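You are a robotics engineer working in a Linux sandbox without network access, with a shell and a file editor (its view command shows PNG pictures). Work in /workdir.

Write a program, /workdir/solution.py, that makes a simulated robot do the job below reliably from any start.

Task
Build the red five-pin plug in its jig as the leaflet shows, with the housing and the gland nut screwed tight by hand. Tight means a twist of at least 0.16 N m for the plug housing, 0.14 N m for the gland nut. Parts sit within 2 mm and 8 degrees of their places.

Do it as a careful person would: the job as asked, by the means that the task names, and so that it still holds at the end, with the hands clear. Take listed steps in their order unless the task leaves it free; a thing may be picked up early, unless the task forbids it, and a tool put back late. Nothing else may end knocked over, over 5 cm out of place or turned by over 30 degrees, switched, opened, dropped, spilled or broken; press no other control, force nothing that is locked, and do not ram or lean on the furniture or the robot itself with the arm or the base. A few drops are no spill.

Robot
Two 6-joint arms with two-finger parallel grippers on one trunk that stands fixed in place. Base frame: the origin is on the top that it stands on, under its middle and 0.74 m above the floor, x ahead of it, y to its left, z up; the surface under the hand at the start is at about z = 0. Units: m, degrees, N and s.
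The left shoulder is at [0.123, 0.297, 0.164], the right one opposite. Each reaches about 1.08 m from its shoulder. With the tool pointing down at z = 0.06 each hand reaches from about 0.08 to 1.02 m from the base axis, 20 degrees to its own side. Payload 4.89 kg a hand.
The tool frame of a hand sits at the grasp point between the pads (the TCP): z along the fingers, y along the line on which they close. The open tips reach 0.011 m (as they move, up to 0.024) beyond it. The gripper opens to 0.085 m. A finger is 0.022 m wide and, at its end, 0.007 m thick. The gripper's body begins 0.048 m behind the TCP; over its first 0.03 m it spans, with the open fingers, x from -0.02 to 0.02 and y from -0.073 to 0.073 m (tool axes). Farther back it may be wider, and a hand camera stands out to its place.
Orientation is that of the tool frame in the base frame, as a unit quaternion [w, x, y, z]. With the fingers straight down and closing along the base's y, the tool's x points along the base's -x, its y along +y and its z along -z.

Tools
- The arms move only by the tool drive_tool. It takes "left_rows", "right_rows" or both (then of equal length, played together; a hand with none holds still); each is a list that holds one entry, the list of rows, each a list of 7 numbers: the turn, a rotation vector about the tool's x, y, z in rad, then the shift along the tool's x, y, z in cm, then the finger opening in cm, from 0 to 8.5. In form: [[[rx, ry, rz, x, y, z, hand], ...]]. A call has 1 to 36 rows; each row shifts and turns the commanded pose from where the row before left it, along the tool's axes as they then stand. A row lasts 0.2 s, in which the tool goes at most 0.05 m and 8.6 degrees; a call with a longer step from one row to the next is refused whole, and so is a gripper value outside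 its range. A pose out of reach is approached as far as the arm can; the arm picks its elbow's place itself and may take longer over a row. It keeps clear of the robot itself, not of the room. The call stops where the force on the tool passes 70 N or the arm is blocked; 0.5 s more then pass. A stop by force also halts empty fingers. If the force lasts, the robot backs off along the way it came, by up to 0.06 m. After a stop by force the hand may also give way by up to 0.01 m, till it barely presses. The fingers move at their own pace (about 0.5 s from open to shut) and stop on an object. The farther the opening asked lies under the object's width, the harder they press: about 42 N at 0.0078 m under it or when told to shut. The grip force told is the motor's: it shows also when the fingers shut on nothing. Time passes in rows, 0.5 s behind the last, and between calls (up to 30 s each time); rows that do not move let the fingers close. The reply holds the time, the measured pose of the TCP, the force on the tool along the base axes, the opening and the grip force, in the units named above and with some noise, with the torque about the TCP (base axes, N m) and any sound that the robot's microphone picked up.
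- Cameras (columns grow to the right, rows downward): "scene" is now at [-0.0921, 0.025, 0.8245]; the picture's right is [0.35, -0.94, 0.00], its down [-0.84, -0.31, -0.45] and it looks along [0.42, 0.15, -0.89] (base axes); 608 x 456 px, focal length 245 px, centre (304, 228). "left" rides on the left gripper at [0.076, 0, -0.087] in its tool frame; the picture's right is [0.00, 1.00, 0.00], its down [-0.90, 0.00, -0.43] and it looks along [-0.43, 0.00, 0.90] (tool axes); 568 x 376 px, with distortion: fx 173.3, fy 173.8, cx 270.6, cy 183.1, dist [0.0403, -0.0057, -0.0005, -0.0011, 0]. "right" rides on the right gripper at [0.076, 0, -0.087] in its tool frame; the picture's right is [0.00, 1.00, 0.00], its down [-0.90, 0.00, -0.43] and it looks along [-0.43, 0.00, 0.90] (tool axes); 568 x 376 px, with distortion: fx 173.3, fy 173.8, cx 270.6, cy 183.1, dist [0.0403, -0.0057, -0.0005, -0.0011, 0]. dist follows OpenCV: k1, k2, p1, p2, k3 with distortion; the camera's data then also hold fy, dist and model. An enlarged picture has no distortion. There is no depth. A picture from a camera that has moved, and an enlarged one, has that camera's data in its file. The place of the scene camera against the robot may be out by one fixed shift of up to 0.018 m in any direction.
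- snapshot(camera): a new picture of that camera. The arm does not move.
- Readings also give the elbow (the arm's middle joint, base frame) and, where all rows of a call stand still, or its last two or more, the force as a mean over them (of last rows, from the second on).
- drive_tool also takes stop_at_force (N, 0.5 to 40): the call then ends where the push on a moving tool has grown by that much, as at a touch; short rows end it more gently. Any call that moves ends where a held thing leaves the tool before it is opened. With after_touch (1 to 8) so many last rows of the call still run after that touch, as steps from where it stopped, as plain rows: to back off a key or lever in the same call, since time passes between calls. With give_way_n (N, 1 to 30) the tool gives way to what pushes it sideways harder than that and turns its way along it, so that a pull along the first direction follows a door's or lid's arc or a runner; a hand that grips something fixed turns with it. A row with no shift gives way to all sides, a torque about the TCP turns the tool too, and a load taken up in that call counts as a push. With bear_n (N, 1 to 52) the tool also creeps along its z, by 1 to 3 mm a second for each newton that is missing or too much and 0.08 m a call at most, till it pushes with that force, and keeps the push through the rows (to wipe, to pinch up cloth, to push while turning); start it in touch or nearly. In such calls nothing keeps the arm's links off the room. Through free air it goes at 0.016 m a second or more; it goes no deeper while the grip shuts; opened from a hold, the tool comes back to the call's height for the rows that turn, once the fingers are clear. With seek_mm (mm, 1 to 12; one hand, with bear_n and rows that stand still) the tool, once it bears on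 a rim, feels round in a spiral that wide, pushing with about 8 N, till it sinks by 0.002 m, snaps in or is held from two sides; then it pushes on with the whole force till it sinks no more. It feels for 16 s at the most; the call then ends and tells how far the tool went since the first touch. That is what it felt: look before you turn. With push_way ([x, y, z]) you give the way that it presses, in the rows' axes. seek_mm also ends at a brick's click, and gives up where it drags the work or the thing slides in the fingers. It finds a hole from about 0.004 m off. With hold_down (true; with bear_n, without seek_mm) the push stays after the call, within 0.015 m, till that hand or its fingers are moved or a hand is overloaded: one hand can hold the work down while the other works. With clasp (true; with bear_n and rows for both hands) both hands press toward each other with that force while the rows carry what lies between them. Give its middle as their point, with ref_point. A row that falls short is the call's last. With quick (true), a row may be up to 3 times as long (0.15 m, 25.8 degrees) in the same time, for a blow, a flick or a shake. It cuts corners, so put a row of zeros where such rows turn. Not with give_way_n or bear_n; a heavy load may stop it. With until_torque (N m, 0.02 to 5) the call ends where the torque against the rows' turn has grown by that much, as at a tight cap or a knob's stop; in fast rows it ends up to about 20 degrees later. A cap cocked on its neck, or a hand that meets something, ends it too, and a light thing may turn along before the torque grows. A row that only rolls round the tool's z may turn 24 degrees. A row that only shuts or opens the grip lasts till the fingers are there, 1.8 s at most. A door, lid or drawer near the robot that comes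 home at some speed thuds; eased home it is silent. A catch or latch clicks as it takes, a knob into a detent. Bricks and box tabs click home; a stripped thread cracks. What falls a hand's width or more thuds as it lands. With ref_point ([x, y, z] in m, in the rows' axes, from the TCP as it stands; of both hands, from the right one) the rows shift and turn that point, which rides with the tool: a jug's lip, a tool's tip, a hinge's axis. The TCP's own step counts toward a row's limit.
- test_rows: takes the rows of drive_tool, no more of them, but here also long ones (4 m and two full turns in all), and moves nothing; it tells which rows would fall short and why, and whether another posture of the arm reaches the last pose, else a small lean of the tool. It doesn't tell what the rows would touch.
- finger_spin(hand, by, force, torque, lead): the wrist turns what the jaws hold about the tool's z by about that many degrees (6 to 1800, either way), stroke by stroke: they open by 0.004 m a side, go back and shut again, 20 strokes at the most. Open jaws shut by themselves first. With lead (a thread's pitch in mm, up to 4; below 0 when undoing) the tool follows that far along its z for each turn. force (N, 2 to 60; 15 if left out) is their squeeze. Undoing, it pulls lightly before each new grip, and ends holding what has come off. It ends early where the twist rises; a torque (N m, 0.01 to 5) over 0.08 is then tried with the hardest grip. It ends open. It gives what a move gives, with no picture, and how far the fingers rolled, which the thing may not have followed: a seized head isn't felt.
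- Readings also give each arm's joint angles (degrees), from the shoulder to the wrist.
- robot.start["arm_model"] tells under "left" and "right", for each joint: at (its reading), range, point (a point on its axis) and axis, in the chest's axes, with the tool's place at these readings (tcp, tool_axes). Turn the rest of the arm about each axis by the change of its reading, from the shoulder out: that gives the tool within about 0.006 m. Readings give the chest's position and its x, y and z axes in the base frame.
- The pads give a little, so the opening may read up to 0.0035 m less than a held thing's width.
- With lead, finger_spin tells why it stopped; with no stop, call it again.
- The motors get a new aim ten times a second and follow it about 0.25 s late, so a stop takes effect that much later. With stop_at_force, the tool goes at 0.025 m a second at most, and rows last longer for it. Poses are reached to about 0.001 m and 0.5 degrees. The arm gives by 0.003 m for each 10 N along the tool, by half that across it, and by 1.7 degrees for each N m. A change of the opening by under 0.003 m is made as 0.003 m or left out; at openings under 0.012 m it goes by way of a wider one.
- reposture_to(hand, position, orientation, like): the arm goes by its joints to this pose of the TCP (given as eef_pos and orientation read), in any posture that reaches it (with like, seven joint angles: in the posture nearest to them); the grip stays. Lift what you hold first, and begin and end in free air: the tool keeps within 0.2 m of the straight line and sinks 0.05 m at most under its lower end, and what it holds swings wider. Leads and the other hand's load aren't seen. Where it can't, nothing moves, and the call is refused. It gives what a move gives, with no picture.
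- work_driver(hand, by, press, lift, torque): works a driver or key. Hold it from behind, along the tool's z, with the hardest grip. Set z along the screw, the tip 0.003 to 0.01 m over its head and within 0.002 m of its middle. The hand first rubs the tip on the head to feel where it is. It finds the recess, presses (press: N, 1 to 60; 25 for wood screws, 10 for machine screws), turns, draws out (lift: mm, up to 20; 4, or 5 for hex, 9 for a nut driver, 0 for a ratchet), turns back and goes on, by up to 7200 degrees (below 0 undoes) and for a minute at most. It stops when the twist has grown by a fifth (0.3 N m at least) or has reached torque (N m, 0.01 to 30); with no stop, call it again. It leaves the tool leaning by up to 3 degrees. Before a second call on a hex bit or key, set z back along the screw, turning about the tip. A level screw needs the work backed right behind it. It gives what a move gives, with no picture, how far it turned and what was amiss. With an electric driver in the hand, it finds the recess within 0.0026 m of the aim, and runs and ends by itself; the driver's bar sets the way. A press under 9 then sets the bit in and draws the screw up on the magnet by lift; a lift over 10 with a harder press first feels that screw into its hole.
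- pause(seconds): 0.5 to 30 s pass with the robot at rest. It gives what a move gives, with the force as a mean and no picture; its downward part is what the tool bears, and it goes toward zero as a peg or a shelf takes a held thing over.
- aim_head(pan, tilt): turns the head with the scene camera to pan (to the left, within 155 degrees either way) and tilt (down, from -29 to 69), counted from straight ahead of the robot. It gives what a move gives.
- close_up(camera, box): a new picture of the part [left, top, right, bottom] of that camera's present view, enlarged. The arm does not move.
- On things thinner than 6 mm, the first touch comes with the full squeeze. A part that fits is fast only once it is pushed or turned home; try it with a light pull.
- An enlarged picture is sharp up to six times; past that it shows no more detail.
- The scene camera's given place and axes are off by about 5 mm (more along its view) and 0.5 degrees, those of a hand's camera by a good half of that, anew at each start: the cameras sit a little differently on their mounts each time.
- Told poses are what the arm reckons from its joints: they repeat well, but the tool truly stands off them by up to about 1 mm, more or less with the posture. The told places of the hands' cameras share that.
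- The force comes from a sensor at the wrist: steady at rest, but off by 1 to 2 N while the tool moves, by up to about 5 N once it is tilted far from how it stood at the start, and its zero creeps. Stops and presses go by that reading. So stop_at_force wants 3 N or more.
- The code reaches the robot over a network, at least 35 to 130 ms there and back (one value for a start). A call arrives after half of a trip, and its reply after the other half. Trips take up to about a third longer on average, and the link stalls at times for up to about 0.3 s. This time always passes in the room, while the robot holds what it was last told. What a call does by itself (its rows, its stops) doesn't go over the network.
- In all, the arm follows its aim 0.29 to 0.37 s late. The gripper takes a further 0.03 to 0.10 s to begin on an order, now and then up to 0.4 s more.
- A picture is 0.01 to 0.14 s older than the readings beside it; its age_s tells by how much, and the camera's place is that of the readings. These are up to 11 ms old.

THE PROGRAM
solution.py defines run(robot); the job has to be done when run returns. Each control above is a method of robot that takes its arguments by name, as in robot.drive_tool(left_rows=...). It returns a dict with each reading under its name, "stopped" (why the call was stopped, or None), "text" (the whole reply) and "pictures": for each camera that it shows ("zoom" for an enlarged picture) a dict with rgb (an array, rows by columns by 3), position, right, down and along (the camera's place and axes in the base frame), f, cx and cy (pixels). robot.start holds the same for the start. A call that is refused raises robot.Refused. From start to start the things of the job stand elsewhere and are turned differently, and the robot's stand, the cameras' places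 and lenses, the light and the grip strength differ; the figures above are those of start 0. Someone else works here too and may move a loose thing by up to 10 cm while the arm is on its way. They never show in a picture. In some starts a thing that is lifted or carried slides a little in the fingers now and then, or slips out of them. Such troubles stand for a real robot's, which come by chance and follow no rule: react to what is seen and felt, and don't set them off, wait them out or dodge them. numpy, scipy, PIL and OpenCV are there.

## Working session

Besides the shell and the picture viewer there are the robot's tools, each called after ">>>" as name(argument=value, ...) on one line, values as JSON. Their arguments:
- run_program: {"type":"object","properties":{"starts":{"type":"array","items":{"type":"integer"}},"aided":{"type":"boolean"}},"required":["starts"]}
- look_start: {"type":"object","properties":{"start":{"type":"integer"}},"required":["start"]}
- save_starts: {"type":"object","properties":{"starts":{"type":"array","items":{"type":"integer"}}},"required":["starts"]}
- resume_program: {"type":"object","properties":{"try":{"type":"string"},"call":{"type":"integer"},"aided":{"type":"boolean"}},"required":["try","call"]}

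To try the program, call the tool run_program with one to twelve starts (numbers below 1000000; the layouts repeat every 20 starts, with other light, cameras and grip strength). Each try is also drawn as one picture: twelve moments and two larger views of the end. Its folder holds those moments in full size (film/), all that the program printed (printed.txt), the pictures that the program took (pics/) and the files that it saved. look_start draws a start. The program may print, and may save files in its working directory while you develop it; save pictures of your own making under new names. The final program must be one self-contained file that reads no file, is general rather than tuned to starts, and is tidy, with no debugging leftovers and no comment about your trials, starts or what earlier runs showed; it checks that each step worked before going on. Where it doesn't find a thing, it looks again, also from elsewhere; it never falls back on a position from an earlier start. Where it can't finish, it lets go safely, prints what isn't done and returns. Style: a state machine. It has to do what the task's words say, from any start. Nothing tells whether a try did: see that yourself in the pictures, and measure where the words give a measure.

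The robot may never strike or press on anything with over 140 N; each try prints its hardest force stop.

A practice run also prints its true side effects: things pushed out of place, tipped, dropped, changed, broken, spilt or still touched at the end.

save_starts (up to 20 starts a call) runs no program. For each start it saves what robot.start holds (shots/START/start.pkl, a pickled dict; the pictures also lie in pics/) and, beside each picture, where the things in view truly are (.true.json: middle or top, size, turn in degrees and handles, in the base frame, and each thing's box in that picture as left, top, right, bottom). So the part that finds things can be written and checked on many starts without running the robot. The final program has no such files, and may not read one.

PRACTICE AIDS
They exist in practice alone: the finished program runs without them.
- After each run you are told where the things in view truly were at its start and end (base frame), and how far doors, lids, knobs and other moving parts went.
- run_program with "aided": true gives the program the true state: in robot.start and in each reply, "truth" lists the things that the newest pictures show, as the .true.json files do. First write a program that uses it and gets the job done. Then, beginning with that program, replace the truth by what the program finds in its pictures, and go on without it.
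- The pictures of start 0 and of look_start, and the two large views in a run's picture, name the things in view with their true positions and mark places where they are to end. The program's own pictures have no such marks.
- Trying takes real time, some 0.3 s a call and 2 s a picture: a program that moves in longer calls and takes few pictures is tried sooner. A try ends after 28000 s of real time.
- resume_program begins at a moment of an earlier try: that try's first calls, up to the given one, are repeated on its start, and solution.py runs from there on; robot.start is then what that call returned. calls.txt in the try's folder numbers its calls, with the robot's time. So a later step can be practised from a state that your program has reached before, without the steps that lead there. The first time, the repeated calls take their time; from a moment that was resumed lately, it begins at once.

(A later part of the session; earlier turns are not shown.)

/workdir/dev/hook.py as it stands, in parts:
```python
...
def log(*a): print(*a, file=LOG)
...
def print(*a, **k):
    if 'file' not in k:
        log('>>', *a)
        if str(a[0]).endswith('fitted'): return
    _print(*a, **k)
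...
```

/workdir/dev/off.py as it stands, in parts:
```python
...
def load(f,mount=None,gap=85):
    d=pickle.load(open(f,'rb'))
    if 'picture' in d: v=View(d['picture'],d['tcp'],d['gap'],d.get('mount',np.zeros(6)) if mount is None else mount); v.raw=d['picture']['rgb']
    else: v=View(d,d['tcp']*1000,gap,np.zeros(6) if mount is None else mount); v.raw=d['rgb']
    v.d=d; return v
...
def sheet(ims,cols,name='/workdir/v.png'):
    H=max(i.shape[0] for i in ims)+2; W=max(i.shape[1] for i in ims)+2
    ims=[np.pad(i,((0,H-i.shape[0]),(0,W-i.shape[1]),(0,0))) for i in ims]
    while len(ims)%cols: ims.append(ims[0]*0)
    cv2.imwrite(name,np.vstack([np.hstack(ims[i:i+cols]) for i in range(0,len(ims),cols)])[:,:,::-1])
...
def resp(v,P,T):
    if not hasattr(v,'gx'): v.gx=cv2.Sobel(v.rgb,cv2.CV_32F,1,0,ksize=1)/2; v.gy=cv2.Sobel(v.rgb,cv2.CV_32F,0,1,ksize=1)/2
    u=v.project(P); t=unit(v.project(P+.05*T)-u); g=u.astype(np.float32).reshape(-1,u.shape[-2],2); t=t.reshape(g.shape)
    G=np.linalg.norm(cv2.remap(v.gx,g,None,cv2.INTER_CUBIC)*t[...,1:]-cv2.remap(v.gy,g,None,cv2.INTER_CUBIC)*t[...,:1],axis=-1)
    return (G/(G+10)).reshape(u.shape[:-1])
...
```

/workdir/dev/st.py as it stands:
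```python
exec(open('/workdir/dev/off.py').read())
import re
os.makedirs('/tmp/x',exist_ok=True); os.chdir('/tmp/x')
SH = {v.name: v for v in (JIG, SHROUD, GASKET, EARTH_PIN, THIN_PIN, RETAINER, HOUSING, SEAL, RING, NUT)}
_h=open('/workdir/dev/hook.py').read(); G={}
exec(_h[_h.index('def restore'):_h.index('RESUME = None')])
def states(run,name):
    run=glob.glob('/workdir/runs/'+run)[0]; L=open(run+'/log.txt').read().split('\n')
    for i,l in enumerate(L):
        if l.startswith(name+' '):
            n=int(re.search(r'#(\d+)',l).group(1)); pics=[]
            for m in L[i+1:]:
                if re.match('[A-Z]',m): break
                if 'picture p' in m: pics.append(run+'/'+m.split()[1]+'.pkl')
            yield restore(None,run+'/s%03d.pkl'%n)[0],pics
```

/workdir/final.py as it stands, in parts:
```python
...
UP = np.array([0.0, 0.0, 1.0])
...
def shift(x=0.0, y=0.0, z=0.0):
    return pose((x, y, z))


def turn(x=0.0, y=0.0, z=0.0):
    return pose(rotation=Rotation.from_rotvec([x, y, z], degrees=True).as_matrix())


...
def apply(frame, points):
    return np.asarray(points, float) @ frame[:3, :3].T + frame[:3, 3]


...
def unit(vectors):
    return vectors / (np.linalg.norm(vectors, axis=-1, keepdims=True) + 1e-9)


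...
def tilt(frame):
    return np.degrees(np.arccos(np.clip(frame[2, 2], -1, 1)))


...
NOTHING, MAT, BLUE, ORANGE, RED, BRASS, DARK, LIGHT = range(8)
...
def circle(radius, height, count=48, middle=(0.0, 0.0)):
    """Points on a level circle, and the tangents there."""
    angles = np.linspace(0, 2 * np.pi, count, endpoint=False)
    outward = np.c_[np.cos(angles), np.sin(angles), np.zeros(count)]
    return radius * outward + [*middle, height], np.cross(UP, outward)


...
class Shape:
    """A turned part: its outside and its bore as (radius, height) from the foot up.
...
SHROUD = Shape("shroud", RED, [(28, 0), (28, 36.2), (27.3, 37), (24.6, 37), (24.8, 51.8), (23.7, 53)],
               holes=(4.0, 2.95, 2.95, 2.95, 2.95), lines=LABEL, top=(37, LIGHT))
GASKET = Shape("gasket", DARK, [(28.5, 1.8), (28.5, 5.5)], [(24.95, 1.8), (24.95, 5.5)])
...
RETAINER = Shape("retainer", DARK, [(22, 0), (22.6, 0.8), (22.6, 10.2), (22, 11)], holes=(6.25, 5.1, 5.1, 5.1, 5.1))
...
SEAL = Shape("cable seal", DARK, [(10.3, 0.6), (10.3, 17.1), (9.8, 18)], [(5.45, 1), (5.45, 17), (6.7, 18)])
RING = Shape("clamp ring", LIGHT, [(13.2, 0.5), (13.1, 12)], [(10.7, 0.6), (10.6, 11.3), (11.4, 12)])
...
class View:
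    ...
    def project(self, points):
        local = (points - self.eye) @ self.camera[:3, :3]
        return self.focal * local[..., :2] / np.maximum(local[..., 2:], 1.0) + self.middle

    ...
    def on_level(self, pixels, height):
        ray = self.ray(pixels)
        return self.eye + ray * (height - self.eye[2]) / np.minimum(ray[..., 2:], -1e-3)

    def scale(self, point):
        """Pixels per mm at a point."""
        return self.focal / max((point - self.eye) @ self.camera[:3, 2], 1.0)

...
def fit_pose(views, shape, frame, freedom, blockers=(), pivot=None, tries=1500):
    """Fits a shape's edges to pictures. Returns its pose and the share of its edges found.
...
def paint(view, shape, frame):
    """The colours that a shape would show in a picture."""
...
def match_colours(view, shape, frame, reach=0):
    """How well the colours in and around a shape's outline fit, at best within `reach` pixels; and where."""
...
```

```bash
cd /workdir && for r in runs/027_*; do grep -h "^DROP" $r/log.txt | sed "s/^DROP/${r##*start}/; s/False/-/; s/True/T/; s/[(),']//g"; done | sort -k2,3 -s
```

```text
0 cable seal - [301 143 32] -68.0 0 [0.023 0.041] [1 -7] [62 63 64 65]
1 cable seal T [488 -109 13] -64.0 180 [0.004 0.022] [188 -109] [46 47 48 49]
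2 cable seal - [325 -110 9] -94.0 0 [0.0 0.018] [25 -110] [64 65 66 67]
3 cable seal - [346 -29 13] -84.0 0 [0.004 0.022] [146 -129] [63 64 65 66]
4 cable seal T [309 -58 15] -104.0 95 [-0.001 0.03] [59 -158] [50 51 52 53]
5 cable seal T [312 17 22] -70.0 19 [0.009 0.035] [12 -84] [64 65 66 67]
6 cable seal T [259 -169 10] -32.0 90 [-0.002 0.023] [-41 -169] [46 47 48 49]
7 cable seal T [266 -93 9] 96.0 0 [0.0 0.018] [-34 -93] [66 67 68 69]
0 clamp ring - [364 -50 10] -71.0 0 [0.004 0.016] [64 -200] [67 68 69 70]
1 clamp ring T [331 -159 6] -86.0 180 [0.0 0.012] [31 -159] [51 52 53 54]
2 clamp ring T [351 -165 10] -33.0 180 [0.004 0.016] [51 -165] [69 70 71 72]
3 clamp ring - [230 5 6] 74.0 180 [0.0 0.012] [30 -95] [68 69 70 71]
4 clamp ring - [149 103 13] 107.0 90 [-0.005 0.032] [-101 3] [57 58 59 60]
5 clamp ring T [237 -70 6] -30.0 0 [0.0 0.012] [-63 -171] [69 70 71 72]
6 clamp ring T [272 -77 6] 69.0 0 [0.0 0.012] [-28 -77] [51 52 53 54]
7 clamp ring - [362 -245 10] -92.0 0 [0.004 0.016] [62 -245] [71 72 73 74]
0 earth pin - [190 184 5] 0.0 87 [-0.004 0.014] [-110 34] [29 30 31 32]
2 earth pin T [281 -146 5] -159.0 87 [-0.004 0.014] [-19 -146] [29 30 31 32]
3 earth pin - [225 187 5] -23.0 87 [-0.004 0.014] [25 87] [28 29 30 31]
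5 earth pin - [410 59 5] -41.0 87 [-0.004 0.014] [110 -42] [29 30 31 32]
7 earth pin - [295 -96 5] -45.0 87 [-0.004 0.014] [-5 -96] [30 31 32 33]
0 gasket - [417 86 3] 23.0 180 [0.0 0.006] [117 -64] [24 25 26 27]
2 gasket - [307 25 29] 46.0 154 [0.01 0.049] [7 25] [24 25 26 27]
5 gasket - [275 202 15] -115.0 25 [-0.001 0.03] [-25 101] [24 25 26 27]
7 gasket - [173 -72 21] -43.0 41 [-0.002 0.043] [-127 -72] [24 25 26 27]
0 gland nut - [194 356 23] -16.0 90 [-0.004 0.049] [-106 206] [72 73 74 75]
1 gland nut - [337 261 17] -108.0 0 [0.004 0.029] [37 261] [56 57 58 59]
2 gland nut - [182 198 17] -65.0 0 [0.004 0.029] [-118 198] [74 75 76 77]
3 gland nut - [216 367 17] -72.0 0 [0.004 0.029] [16 267] [73 74 75 76]
4 gland nut - [319 328 17] -115.0 0 [0.004 0.029] [69 228] [64 65 66 67]
5 gland nut - [308 105 25] -99.0 0 [0.012 0.037] [8 4] [79 80 81 82]
6 gland nut T [338 172 21] -87.0 160 [0.001 0.041] [38 172] [56 57 58 59]
7 gland nut T [277 287 22] 45.0 90 [-0.001 0.045] [-23 287] [76 77 78 79]
0 housing - [292 377 30] 39.0 115 [-0.018 0.077] [-8 227] [57 58 59 60]
2 housing - [190 4 26] -33.0 115 [-0.022 0.073] [-110 4] [59 60 61 62]
7 housing - [232 157 30] 152.0 115 [-0.011 0.07] [-68 157] [61 62 63 64]
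3 housing T [298 311 36] -79.0 0 [0.004 0.067] [98 211] [58 59 60 61]
4 housing T [253 315 29] 140.0 115 [-0.02 0.079] [3 215] [45 46 47 48]
5 housing T [233 257 30] -96.0 115 [-0.011 0.07] [-67 156] [59 60 61 62]
0 retainer - [300 145 18] -80.0 0 [0.012 0.024] [0 -5] [50 51 52 53]
2 retainer - [321 -63 13] -103.0 22 [-0.002 0.029] [21 -63] [54 55 56 57]
3 retainer - [200 98 71] -88.0 0 [0.065 0.077] [0 -2] [53 54 55 56]
4 retainer - [307 -91 10] -158.0 180 [0.004 0.016] [57 -191] [40 41 42 43]
5 retainer - [312 33 12] -67.0 19 [-0.003 0.027] [12 -68] [54 55 56 57]
7 retainer - [303 4 25] -100.0 23 [0.01 0.041] [3 4] [55 56 57 58]
5 shroud - [334 242 31] -116.0 0 [0.004 0.057] [34 141] [19 20 21 22]
0 shroud T [351 368 32] 127.0 101 [-0.005 0.07] [51 218] [19 20 21 22]
2 shroud T [388 41 28] -135.0 103 [-0.018 0.074] [88 41] [19 20 21 22]
7 shroud T [297 218 35] 91.0 165 [0.0 0.07] [-3 218] [19 20 21 22]
0 thin pin - [117 121 31] -40.0 86 [0.023 0.04] [-183 -29] [34 35 36 37]
0 thin pin T [244 71 4] 87.0 88 [-0.003 0.011] [-56 -79] [39 40 41 42]
0 thin pin - [226 142 10] 82.0 75 [-0.004 0.024] [-74 -8] [44 45 46 47]
0 thin pin T None
2 thin pin T [237 -51 4] 6.0 88 [-0.004 0.011] [-63 -51] [34 35 36 37]
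2 thin pin - [301 -2 29] -22.0 88 [0.022 0.037] [1 -2] [39 40 41 42]
2 thin pin - [209 -174 38] -46.0 2 [0.004 0.071] [-91 -174] [44 45 46 47]
2 thin pin - [362 -23 12] -62.0 104 [-0.002 0.026] [62 -23] [49 50 51 52]
3 thin pin - [174 40 12] 56.0 73 [-0.004 0.027] [-26 -60] [33 34 35 36]
3 thin pin - [152 15 4] -29.0 88 [-0.004 0.011] [-48 -85] [38 39 40 41]
3 thin pin T [162 -18 4] -84.0 88 [-0.003 0.01] [-38 -118] [43 44 45 46]
3 thin pin T [192 -23 7] 63.0 94 [-0.001 0.014] [-8 -123] [48 49 50 51]
5 thin pin - [150 101 38] -118.0 3 [0.004 0.071] [-150 0] [34 35 36 37]
5 thin pin - [120 -15 38] -109.0 3 [0.004 0.071] [-180 -116] [39 40 41 42]
5 thin pin - [154 16 30] -99.0 83 [0.021 0.04] [-146 -85] [44 45 46 47]
5 thin pin - [143 71 38] -104.0 1 [0.004 0.071] [-157 -30] [49 50 51 52]
7 thin pin T [260 -66 4] -86.0 88 [-0.004 0.011] [-40 -66] [35 36 37 38]
7 thin pin T [153 -90 38] -75.0 1 [0.004 0.071] [-147 -90] [40 41 42 43]
7 thin pin - [279 -18 28] -43.0 112 [0.011 0.045] [-21 -18] [45 46 47 48]
7 thin pin T [127 -12 6] -50.0 82 [-0.004 0.017] [-173 -12] [50 51 52 53]
```

```bash
cd /workdir && cat > dev/dr.py <<'E'
exec(open('/workdir/dev/st.py').read())
DROPS=[]
for run in sorted(glob.glob('/workdir/runs/027_*')):
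    for l in open(run+'/log.txt'):
        if l.startswith('DROP'):
            d=eval(l[5:])
            if d[2]: DROPS.append(dict(run=run,shape=SH[d[0]],c=np.array(d[2],float),yaw=d[3],tilt=d[4],ids=d[7]))
def pics(d): return [load(d['run']+'/p%03d.pkl'%i) if i else None for i in d['ids']]
E
python3 - <<'E'
exec(open('/workdir/dev/dr.py').read())
ims=[]
for i,d in enumerate(DROPS):
    if isinstance(d['shape'],Pin) and d['tilt']>10 and len(ims)<12:
        v=pics(d)[2]; im=v.raw[40:340,110:460].copy(); cv2.putText(im,'%d %s'%(i,d['tilt']),(4,14),0,.45,(255,255,0),1); ims.append(im)
sheet(ims,4)
ims=[]
for i,d in enumerate(DROPS):
    if not isinstance(d['shape'],Pin) and d['tilt']>10:
        v=pics(d)[2]; im=cv2.resize(v.raw[40:340,130:440],None,fx=.75,fy=.75,interpolation=cv2.INTER_AREA); cv2.putText(im,'%d %s'%(i,d['tilt']),(4,14),0,.45,(255,255,0),1); ims.append(im)
sheet(ims,6,'/workdir/v2.png')
E
```

```text
(no output)
```

View /workdir/v.png

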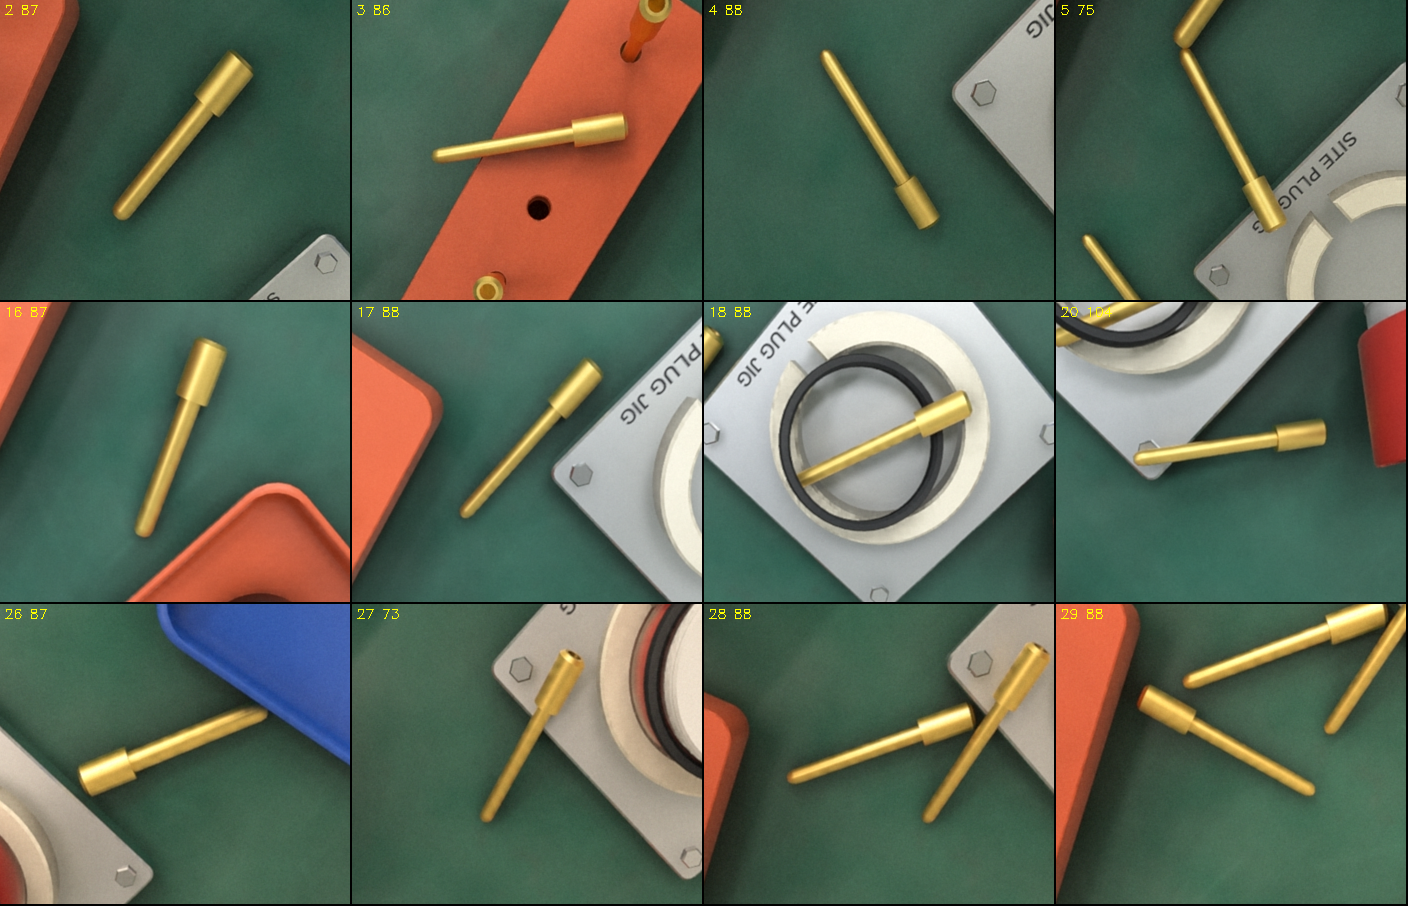

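View /workdir/v2.png

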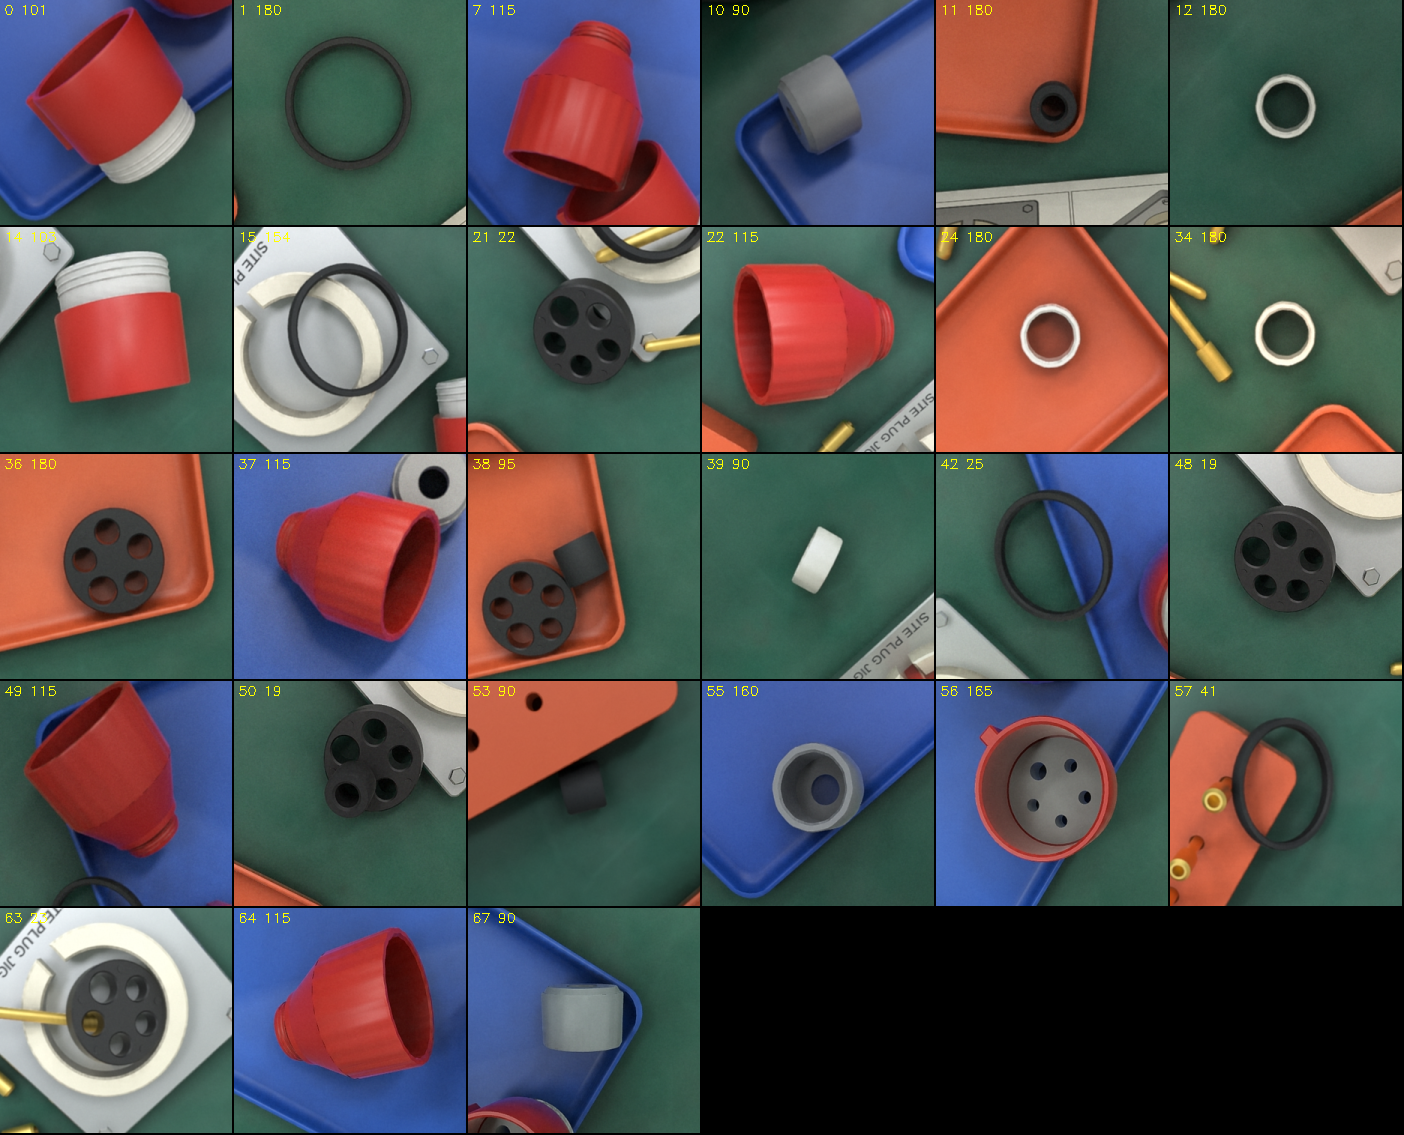

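```bash
cd /workdir && python3 - <<'E'
exec(open('/workdir/dev/dr.py').read())
ims=[]
def crop(v,c,r):
    u=v.project(c); h=int(r*v.scale(c)); x,y=u.astype(int); im=v.raw[max(0,y-h):y+h,max(0,x-h):x+h].astype(np.float32)
    im=cv2.resize(im,(280,280),interpolation=cv2.INTER_CUBIC); g=0.55 if im[100:180,100:180].mean()<90 else 1.3
    return np.uint8(np.clip(255*(np.clip(im,0,255)/255)**g,0,255))
for sh,r,idx in ((RETAINER,27,None),(SEAL,14,None),(RING,17,None)):
    up=[d for d in DROPS if d['shape'] is sh and d['tilt']==0]; dn=[d for d in DROPS if d['shape'] is sh and d['tilt']==180]
    for d,k in ((up[0],2),(up[-1],2),(dn[0],2),(dn[-1],3)):
        im=crop(pics(d)[k],d['c'],r); cv2.putText(im,'%s %s'%(sh.name,d['tilt']),(4,14),0,.5,(255,255,0),1); ims.append(im)
sheet(ims,4)
E
ls start0/pics shots/0 shots/0/pics 2>/dev/null | head -20; ls pics | head
```

```text
shots/0:
pics
start.pkl

shots/0/pics:
000_left.json
000_left.png
000_left.true.json
000_right.json
000_right.png
000_right.true.json
000_scene.json
000_scene.png
000_scene.true.json

start0/pics:
000_left.json
000_left.png
000_right.json
000_right.png
```

View /workdir/v.png

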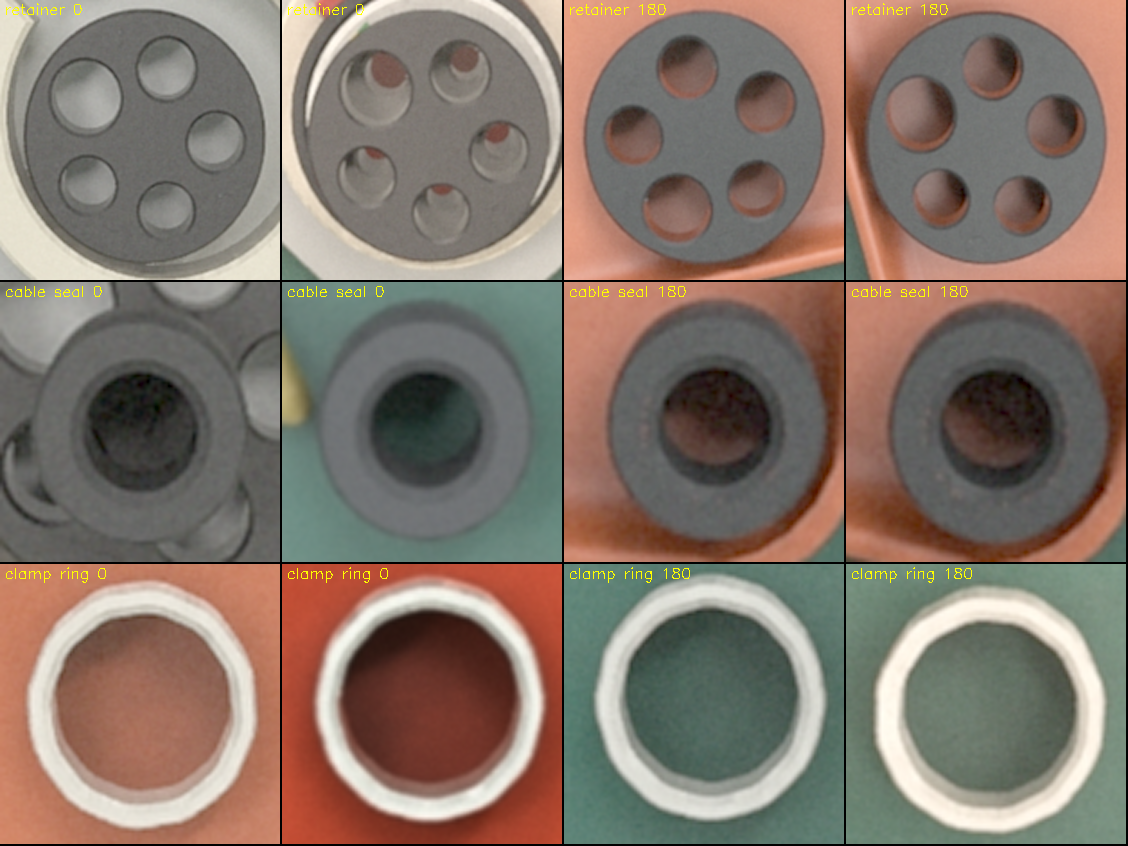

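```bash
cd /workdir && cat > dev/fall.py <<'E'
def meeting_point(views, pixels, near):
    """Where the rays through the pixels meet; a single ray is cut at the height of `near`."""
    normal, pull = 1e-3 * np.outer(UP, UP), 1e-3 * near * UP
    for view, pixel in zip(views, pixels):
        ray = unit(view.ray(pixel))
        across = np.eye(3) - np.outer(ray, ray)
        normal, pull = normal + across, pull + across @ view.eye
    return np.linalg.solve(normal, pull)


def match_tumbled(views, shape, middle, reach):
    """Ways a shape may lie within `reach` of a point, by its colours: (score, pose), the best first."""
    def matched(middle, reach, slope, yaw):
        attitude = turn(z=yaw) @ turn(y=slope) @ shift(*-shape.middle)
        scores, offsets = zip(*(match_colours(view, shape, shift(*middle) @ attitude, int(reach * view.scale(middle)))
                                for view in views))
        middle = meeting_point(views, [view.project(middle) + offset for view, offset in zip(views, offsets)], middle)
        return np.mean(scores), middle, slope, yaw, shift(*middle) @ attitude

    def best(tries):
        return sorted(tries, key=lambda found: -found[0])

    found = best(matched(middle, reach, slope, yaw) for slope in range(0, 91 if shape.reversible else 181, 30)
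                 for yaw in np.linspace(0, 360, max(1, round(12 * np.sin(np.radians(slope)))), endpoint=False))[:6]
    for step in (12, 5):
        found = [best(matched(middle, 6, slope + more, yaw + aside) for more, aside in product((0, -step, step), repeat=2))[0]
                 for _, middle, slope, yaw, _ in found]
    return [(score, frame) for score, *_, frame in best(found)]


def fit_tumbled(views, shape, middle, blockers):
    """Finds how a shape lies near a point, from several sides: its pose and the share of its edges found."""
    body = shape if isinstance(shape, Pin) else shape.plain
    fits = [fit_pose(views, body, frame, [3, 3, 4, 12, 12, 12], blockers) for _, frame in match_tumbled(views, shape, middle, 30)]
    return max(fits, key=lambda fit: fit[1] + np.mean([match_colours(view, shape, fit[0])[0] for view in views]))


def patches(view, shape, known):
    """The middles of patches of a shape's colour and size that none of the known (shape, pose) accounts for."""
    mask = np.uint8(view.colours == shape.colour)
    for other, frame in known:
        mask[cv2.dilate(np.uint8(paint(view, other, frame) == shape.colour), np.ones((7, 7))) > 0] = 0
    _, _, stats, middles = cv2.connectedComponentsWithStats(cv2.morphologyEx(mask, cv2.MORPH_OPEN, np.ones((2, 2))))
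    area = shape.radius * shape.height * view.scale(view.on_level(view.size / 2, 0)) ** 2
    return [middle for middle, pixels in zip(middles[1:], stats[1:, cv2.CC_STAT_AREA]) if 0.4 * area < pixels < 20 * area]
E
python3 - <<'E'
exec(open('/workdir/dev/dr.py').read()); exec(open('/workdir/dev/fall.py').read())
for s in SH.values(): s.reversible = s in (GASKET,RETAINER,SEAL,RING)
from multiprocessing import Pool
def one(i):
    d=DROPS[i]; V=[v for v in pics(d)[2:] if v]; t=time.time()
    if len(V)<2: return i,None
    f,s=fit_tumbled(V,d['shape'],d['c']+[9,-8,10],[])
    c=np.mean([match_colours(v,d['shape'],f)[0] for v in V])
    tl=d['tilt']; 
    e=min(abs(tilt(f)-tl),abs(180-tilt(f)-tl)) if d['shape'].reversible else abs(tilt(f)-tl)
    return i,(f,s,c,e,apply(f,d['shape'].middle)-d['c'],time.time()-t)
cv2.setNumThreads(1); print(os.cpu_count())
R=Pool(os.cpu_count()).map(one,range(len(DROPS)))
pickle.dump(R,open('/tmp/R.pkl','wb'))
for i,r in sorted(R,key=lambda r:DROPS[r[0]]['shape'].name):
    d=DROPS[i]
    if r: print(i,d['shape'].name[:6],d['tilt'],'e%.0f'%r[3],r[4].round(0).astype(int),'s%.2f c%.2f'%(r[1],r[2]),'%.0fs'%r[5],'BAD' if r[3]>5 or np.abs(r[4]).max()>3.5 else '')
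E
```

```text
2
8 cable  0 e45 [ -5 -12 -15] s0.28 c0.40 8s BAD
11 cable  180 e67 [-1  0  7] s0.44 c0.67 6s BAD
23 cable  0 e69 [ 2 -1 -6] s0.32 c0.82 7s BAD
33 cable  0 e81 [ 1  1 -3] s0.29 c0.77 8s BAD
38 cable  95 e1 [-1  0 -4] s0.51 c0.79 6s BAD
50 cable  19 e48 [0 1 2] s0.25 c0.35 7s BAD
53 cable  90 e3 [-1  0  0] s0.35 c0.73 7s 
65 cable  0 e68 [ 1 -1 -2] s0.31 c0.79 7s BAD
9 clamp  0 e1 [ 0  0 -1] s0.68 c0.98 6s 
12 clamp  180 e1 [ 0  1 -1] s0.64 c0.97 8s 
24 clamp  180 e1 [ 0 -1  0] s0.67 c0.99 8s 
34 clamp  180 e1 [0 1 0] s0.61 c0.97 9s 
39 clamp  90 e1 [-1  0  5] s0.58 c0.94 7s BAD
51 clamp  0 e0 [0 1 1] s0.78 c0.98 9s 
54 clamp  0 e1 [-1  0  1] s0.75 c0.97 9s 
66 clamp  0 e1 [ 0  1 -2] s0.55 c0.94 9s 
2 earth  87 e4 [ 1  0 -5] s0.64 c0.98 10s BAD
16 earth  87 e1 [ 0  0 -4] s0.64 c0.97 9s BAD
26 earth  87 e1 [0 1 0] s0.56 c0.93 9s 
43 earth  87 e48 [  6   5 -15] s0.40 c0.73 9s BAD
58 earth  87 e36 [  3   4 -18] s0.41 c0.68 8s BAD
1 gasket 180 e3 [ 0  0 -1] s0.52 c0.88 8s 
15 gasket 154 e2 [0 0 0] s0.63 c0.92 9s 
42 gasket 25 e0 [0 1 0] s0.49 c0.88 9s 
57 gasket 41 e1 [-1  1 -1] s0.54 c0.91 9s 
10 gland  90 e0 [ 0 -1  1] s0.55 c0.80 8s 
13 gland  0 e3 [ 0  1 -2] s0.76 c0.98 9s 
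25 gland  0 e4 [ 1  0 -1] s0.76 c0.98 10s 
35 gland  0 e0 [-1  0  0] s0.67 c0.85 10s 
40 gland  0 e2 [-1  1 -1] s0.75 c0.99 9s 
52 gland  0 e76 [ 31 -37 -14] s0.50 c0.51 12s BAD
55 gland  160 e1 [1 0 0] s0.59 c0.50 10s 
67 gland  90 e2 [-1  0  1] s0.48 c0.94 9s 
7 housin 115 e0 [0 0 0] s0.49 c0.72 16s 
22 housin 115 e0 [ 0  1 -1] s0.50 c0.89 16s 
32 housin 0 e0 [ 0  0 -1] s0.73 c0.94 15s 
37 housin 115 e0 [-1  0  1] s0.52 c0.82 15s 
49 housin 115 e0 [0 1 0] s0.47 c0.83 15s 
64 housin 115 e1 [ 0 -1 -2] s0.51 c0.93 16s 
6 retain 0 e7 [1 0 1] s0.69 c0.81 10s BAD
21 retain 22 e0 [0 1 0] s0.60 c0.71 11s 
31 retain 0 e17 [0 1 2] s0.56 c0.52 10s BAD
36 retain 180 e7 [0 0 0] s0.58 c0.72 10s BAD
48 retain 19 e0 [0 0 0] s0.66 c0.66 10s 
63 retain 23 e5 [0 1 0] s0.46 c0.75 9s 
0 shroud 101 e0 [0 2 2] s0.55 c0.85 17s 
14 shroud 103 e2 [0 2 2] s0.54 c0.89 21s 
41 shroud 0 e0 [ 2 -1  3] s0.46 c0.82 22s 
56 shroud 165 e159 [-3 -2 14] s0.48 c0.40 23s BAD
3 thin p 86 e85 [ 17  24 -28] s0.35 c0.59 8s BAD
4 thin p 88 e42 [12 -2 -7] s0.43 c0.72 8s BAD
5 thin p 75 e72 [-3  1 -6] s0.36 c0.58 7s BAD
17 thin p 88 e4 [ 0  0 -1] s0.53 c0.98 9s 
18 thin p 88 e10 [ 48 -17 -21] s0.27 c0.47 9s BAD
19 thin p 2 e4 [ 4  0 -1] s0.56 c0.74 7s BAD
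20 thin p 104 e1 [ 1  1 -3] s0.65 c0.73 8s 
27 thin p 73 e18 [ 1 -6 -2] s0.42 c0.63 9s BAD
28 thin p 88 e2 [ 0  1 -2] s0.55 c0.92 9s 
29 thin p 88 e34 [ -5  -2 -11] s0.45 c0.73 9s BAD
30 thin p 94 e28 [7 0 3] s0.48 c0.69 8s BAD
44 thin p 3 e0 [ 0  1 -1] s0.74 c0.73 6s 
45 thin p 3 e4 [ 5 -2  0] s0.63 c0.70 30s BAD
46 thin p 83 e24 [-1  0  7] s0.40 c0.66 9s BAD
47 thin p 1 e5 [ 3 -1 -1] s0.64 c0.73 10s 
59 thin p 88 e2 [ 0  0 -3] s0.51 c0.99 9s 
60 thin p 1 e5 [ 1  2 -2] s0.59 c0.80 8s 
61 thin p 112 e48 [  5 -47 -12] s0.42 c0.52 7s BAD
62 thin p 82 e12 [-1 -1 -9] s0.50 c0.83 6s BAD
```

```bash
cd /workdir && python3 - <<'E'
exec(open('/workdir/dev/dr.py').read())
ims=[]
for i,k in ((56,2),(56,3),(56,1),(55,2),(0,3),(52,2)):
    v=pics(DROPS[i])[k]; ims.append(np.vstack([v.raw[80:300,170:400],PAL[v.colours][80:300,170:400]]))
sheet(ims,6)
V=pics(DROPS[56])[2:]
best=[]
for yaw in range(0,360,30):
    S=Shape("s", RED, SHROUD.outside, [(25.3,0),(25.3,33),(0,33)])
    f=shift(*DROPS[56]['c'])@turn(z=yaw)@turn(y=165)@shift(*-S.middle)
    best.append(fit_pose(V,Shape("s", RED, SHROUD.outside, [(25.3,0),(25.3,60)]),f,[3,3,3,8,8,8]))
f,s=max(best,key=lambda b:b[1]); print(tilt(f),apply(f,S.middle),s)
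for r in np.arange(24,27.1,.5):
    print(r,' '.join('%.2f'%np.mean([resp(v,apply(f,circle(r,z,60)[0]),circle(r,z,60)[1]@f[:3,:3].T).mean() for v in V]) for z in (0,26,28,30,32,34,36,38,40,42,44)))
E
```

```text
165.3885232686175 [298.79 218.03  33.16] 0.49367240462143575
24.0 0.26 0.44 0.52 0.62 0.60 0.63 0.55 0.41 0.35 0.31 0.30
24.5 0.46 0.43 0.46 0.54 0.63 0.61 0.62 0.59 0.48 0.41 0.36
25.0 0.66 0.38 0.42 0.45 0.56 0.63 0.61 0.55 0.55 0.47 0.41
25.5 0.61 0.32 0.33 0.35 0.37 0.49 0.59 0.62 0.52 0.51 0.45
26.0 0.58 0.27 0.27 0.29 0.30 0.31 0.42 0.53 0.62 0.54 0.53
26.5 0.56 0.28 0.28 0.30 0.32 0.34 0.35 0.43 0.51 0.61 0.54
27.0 0.31 0.32 0.32 0.31 0.32 0.34 0.34 0.37 0.43 0.50 0.59
```

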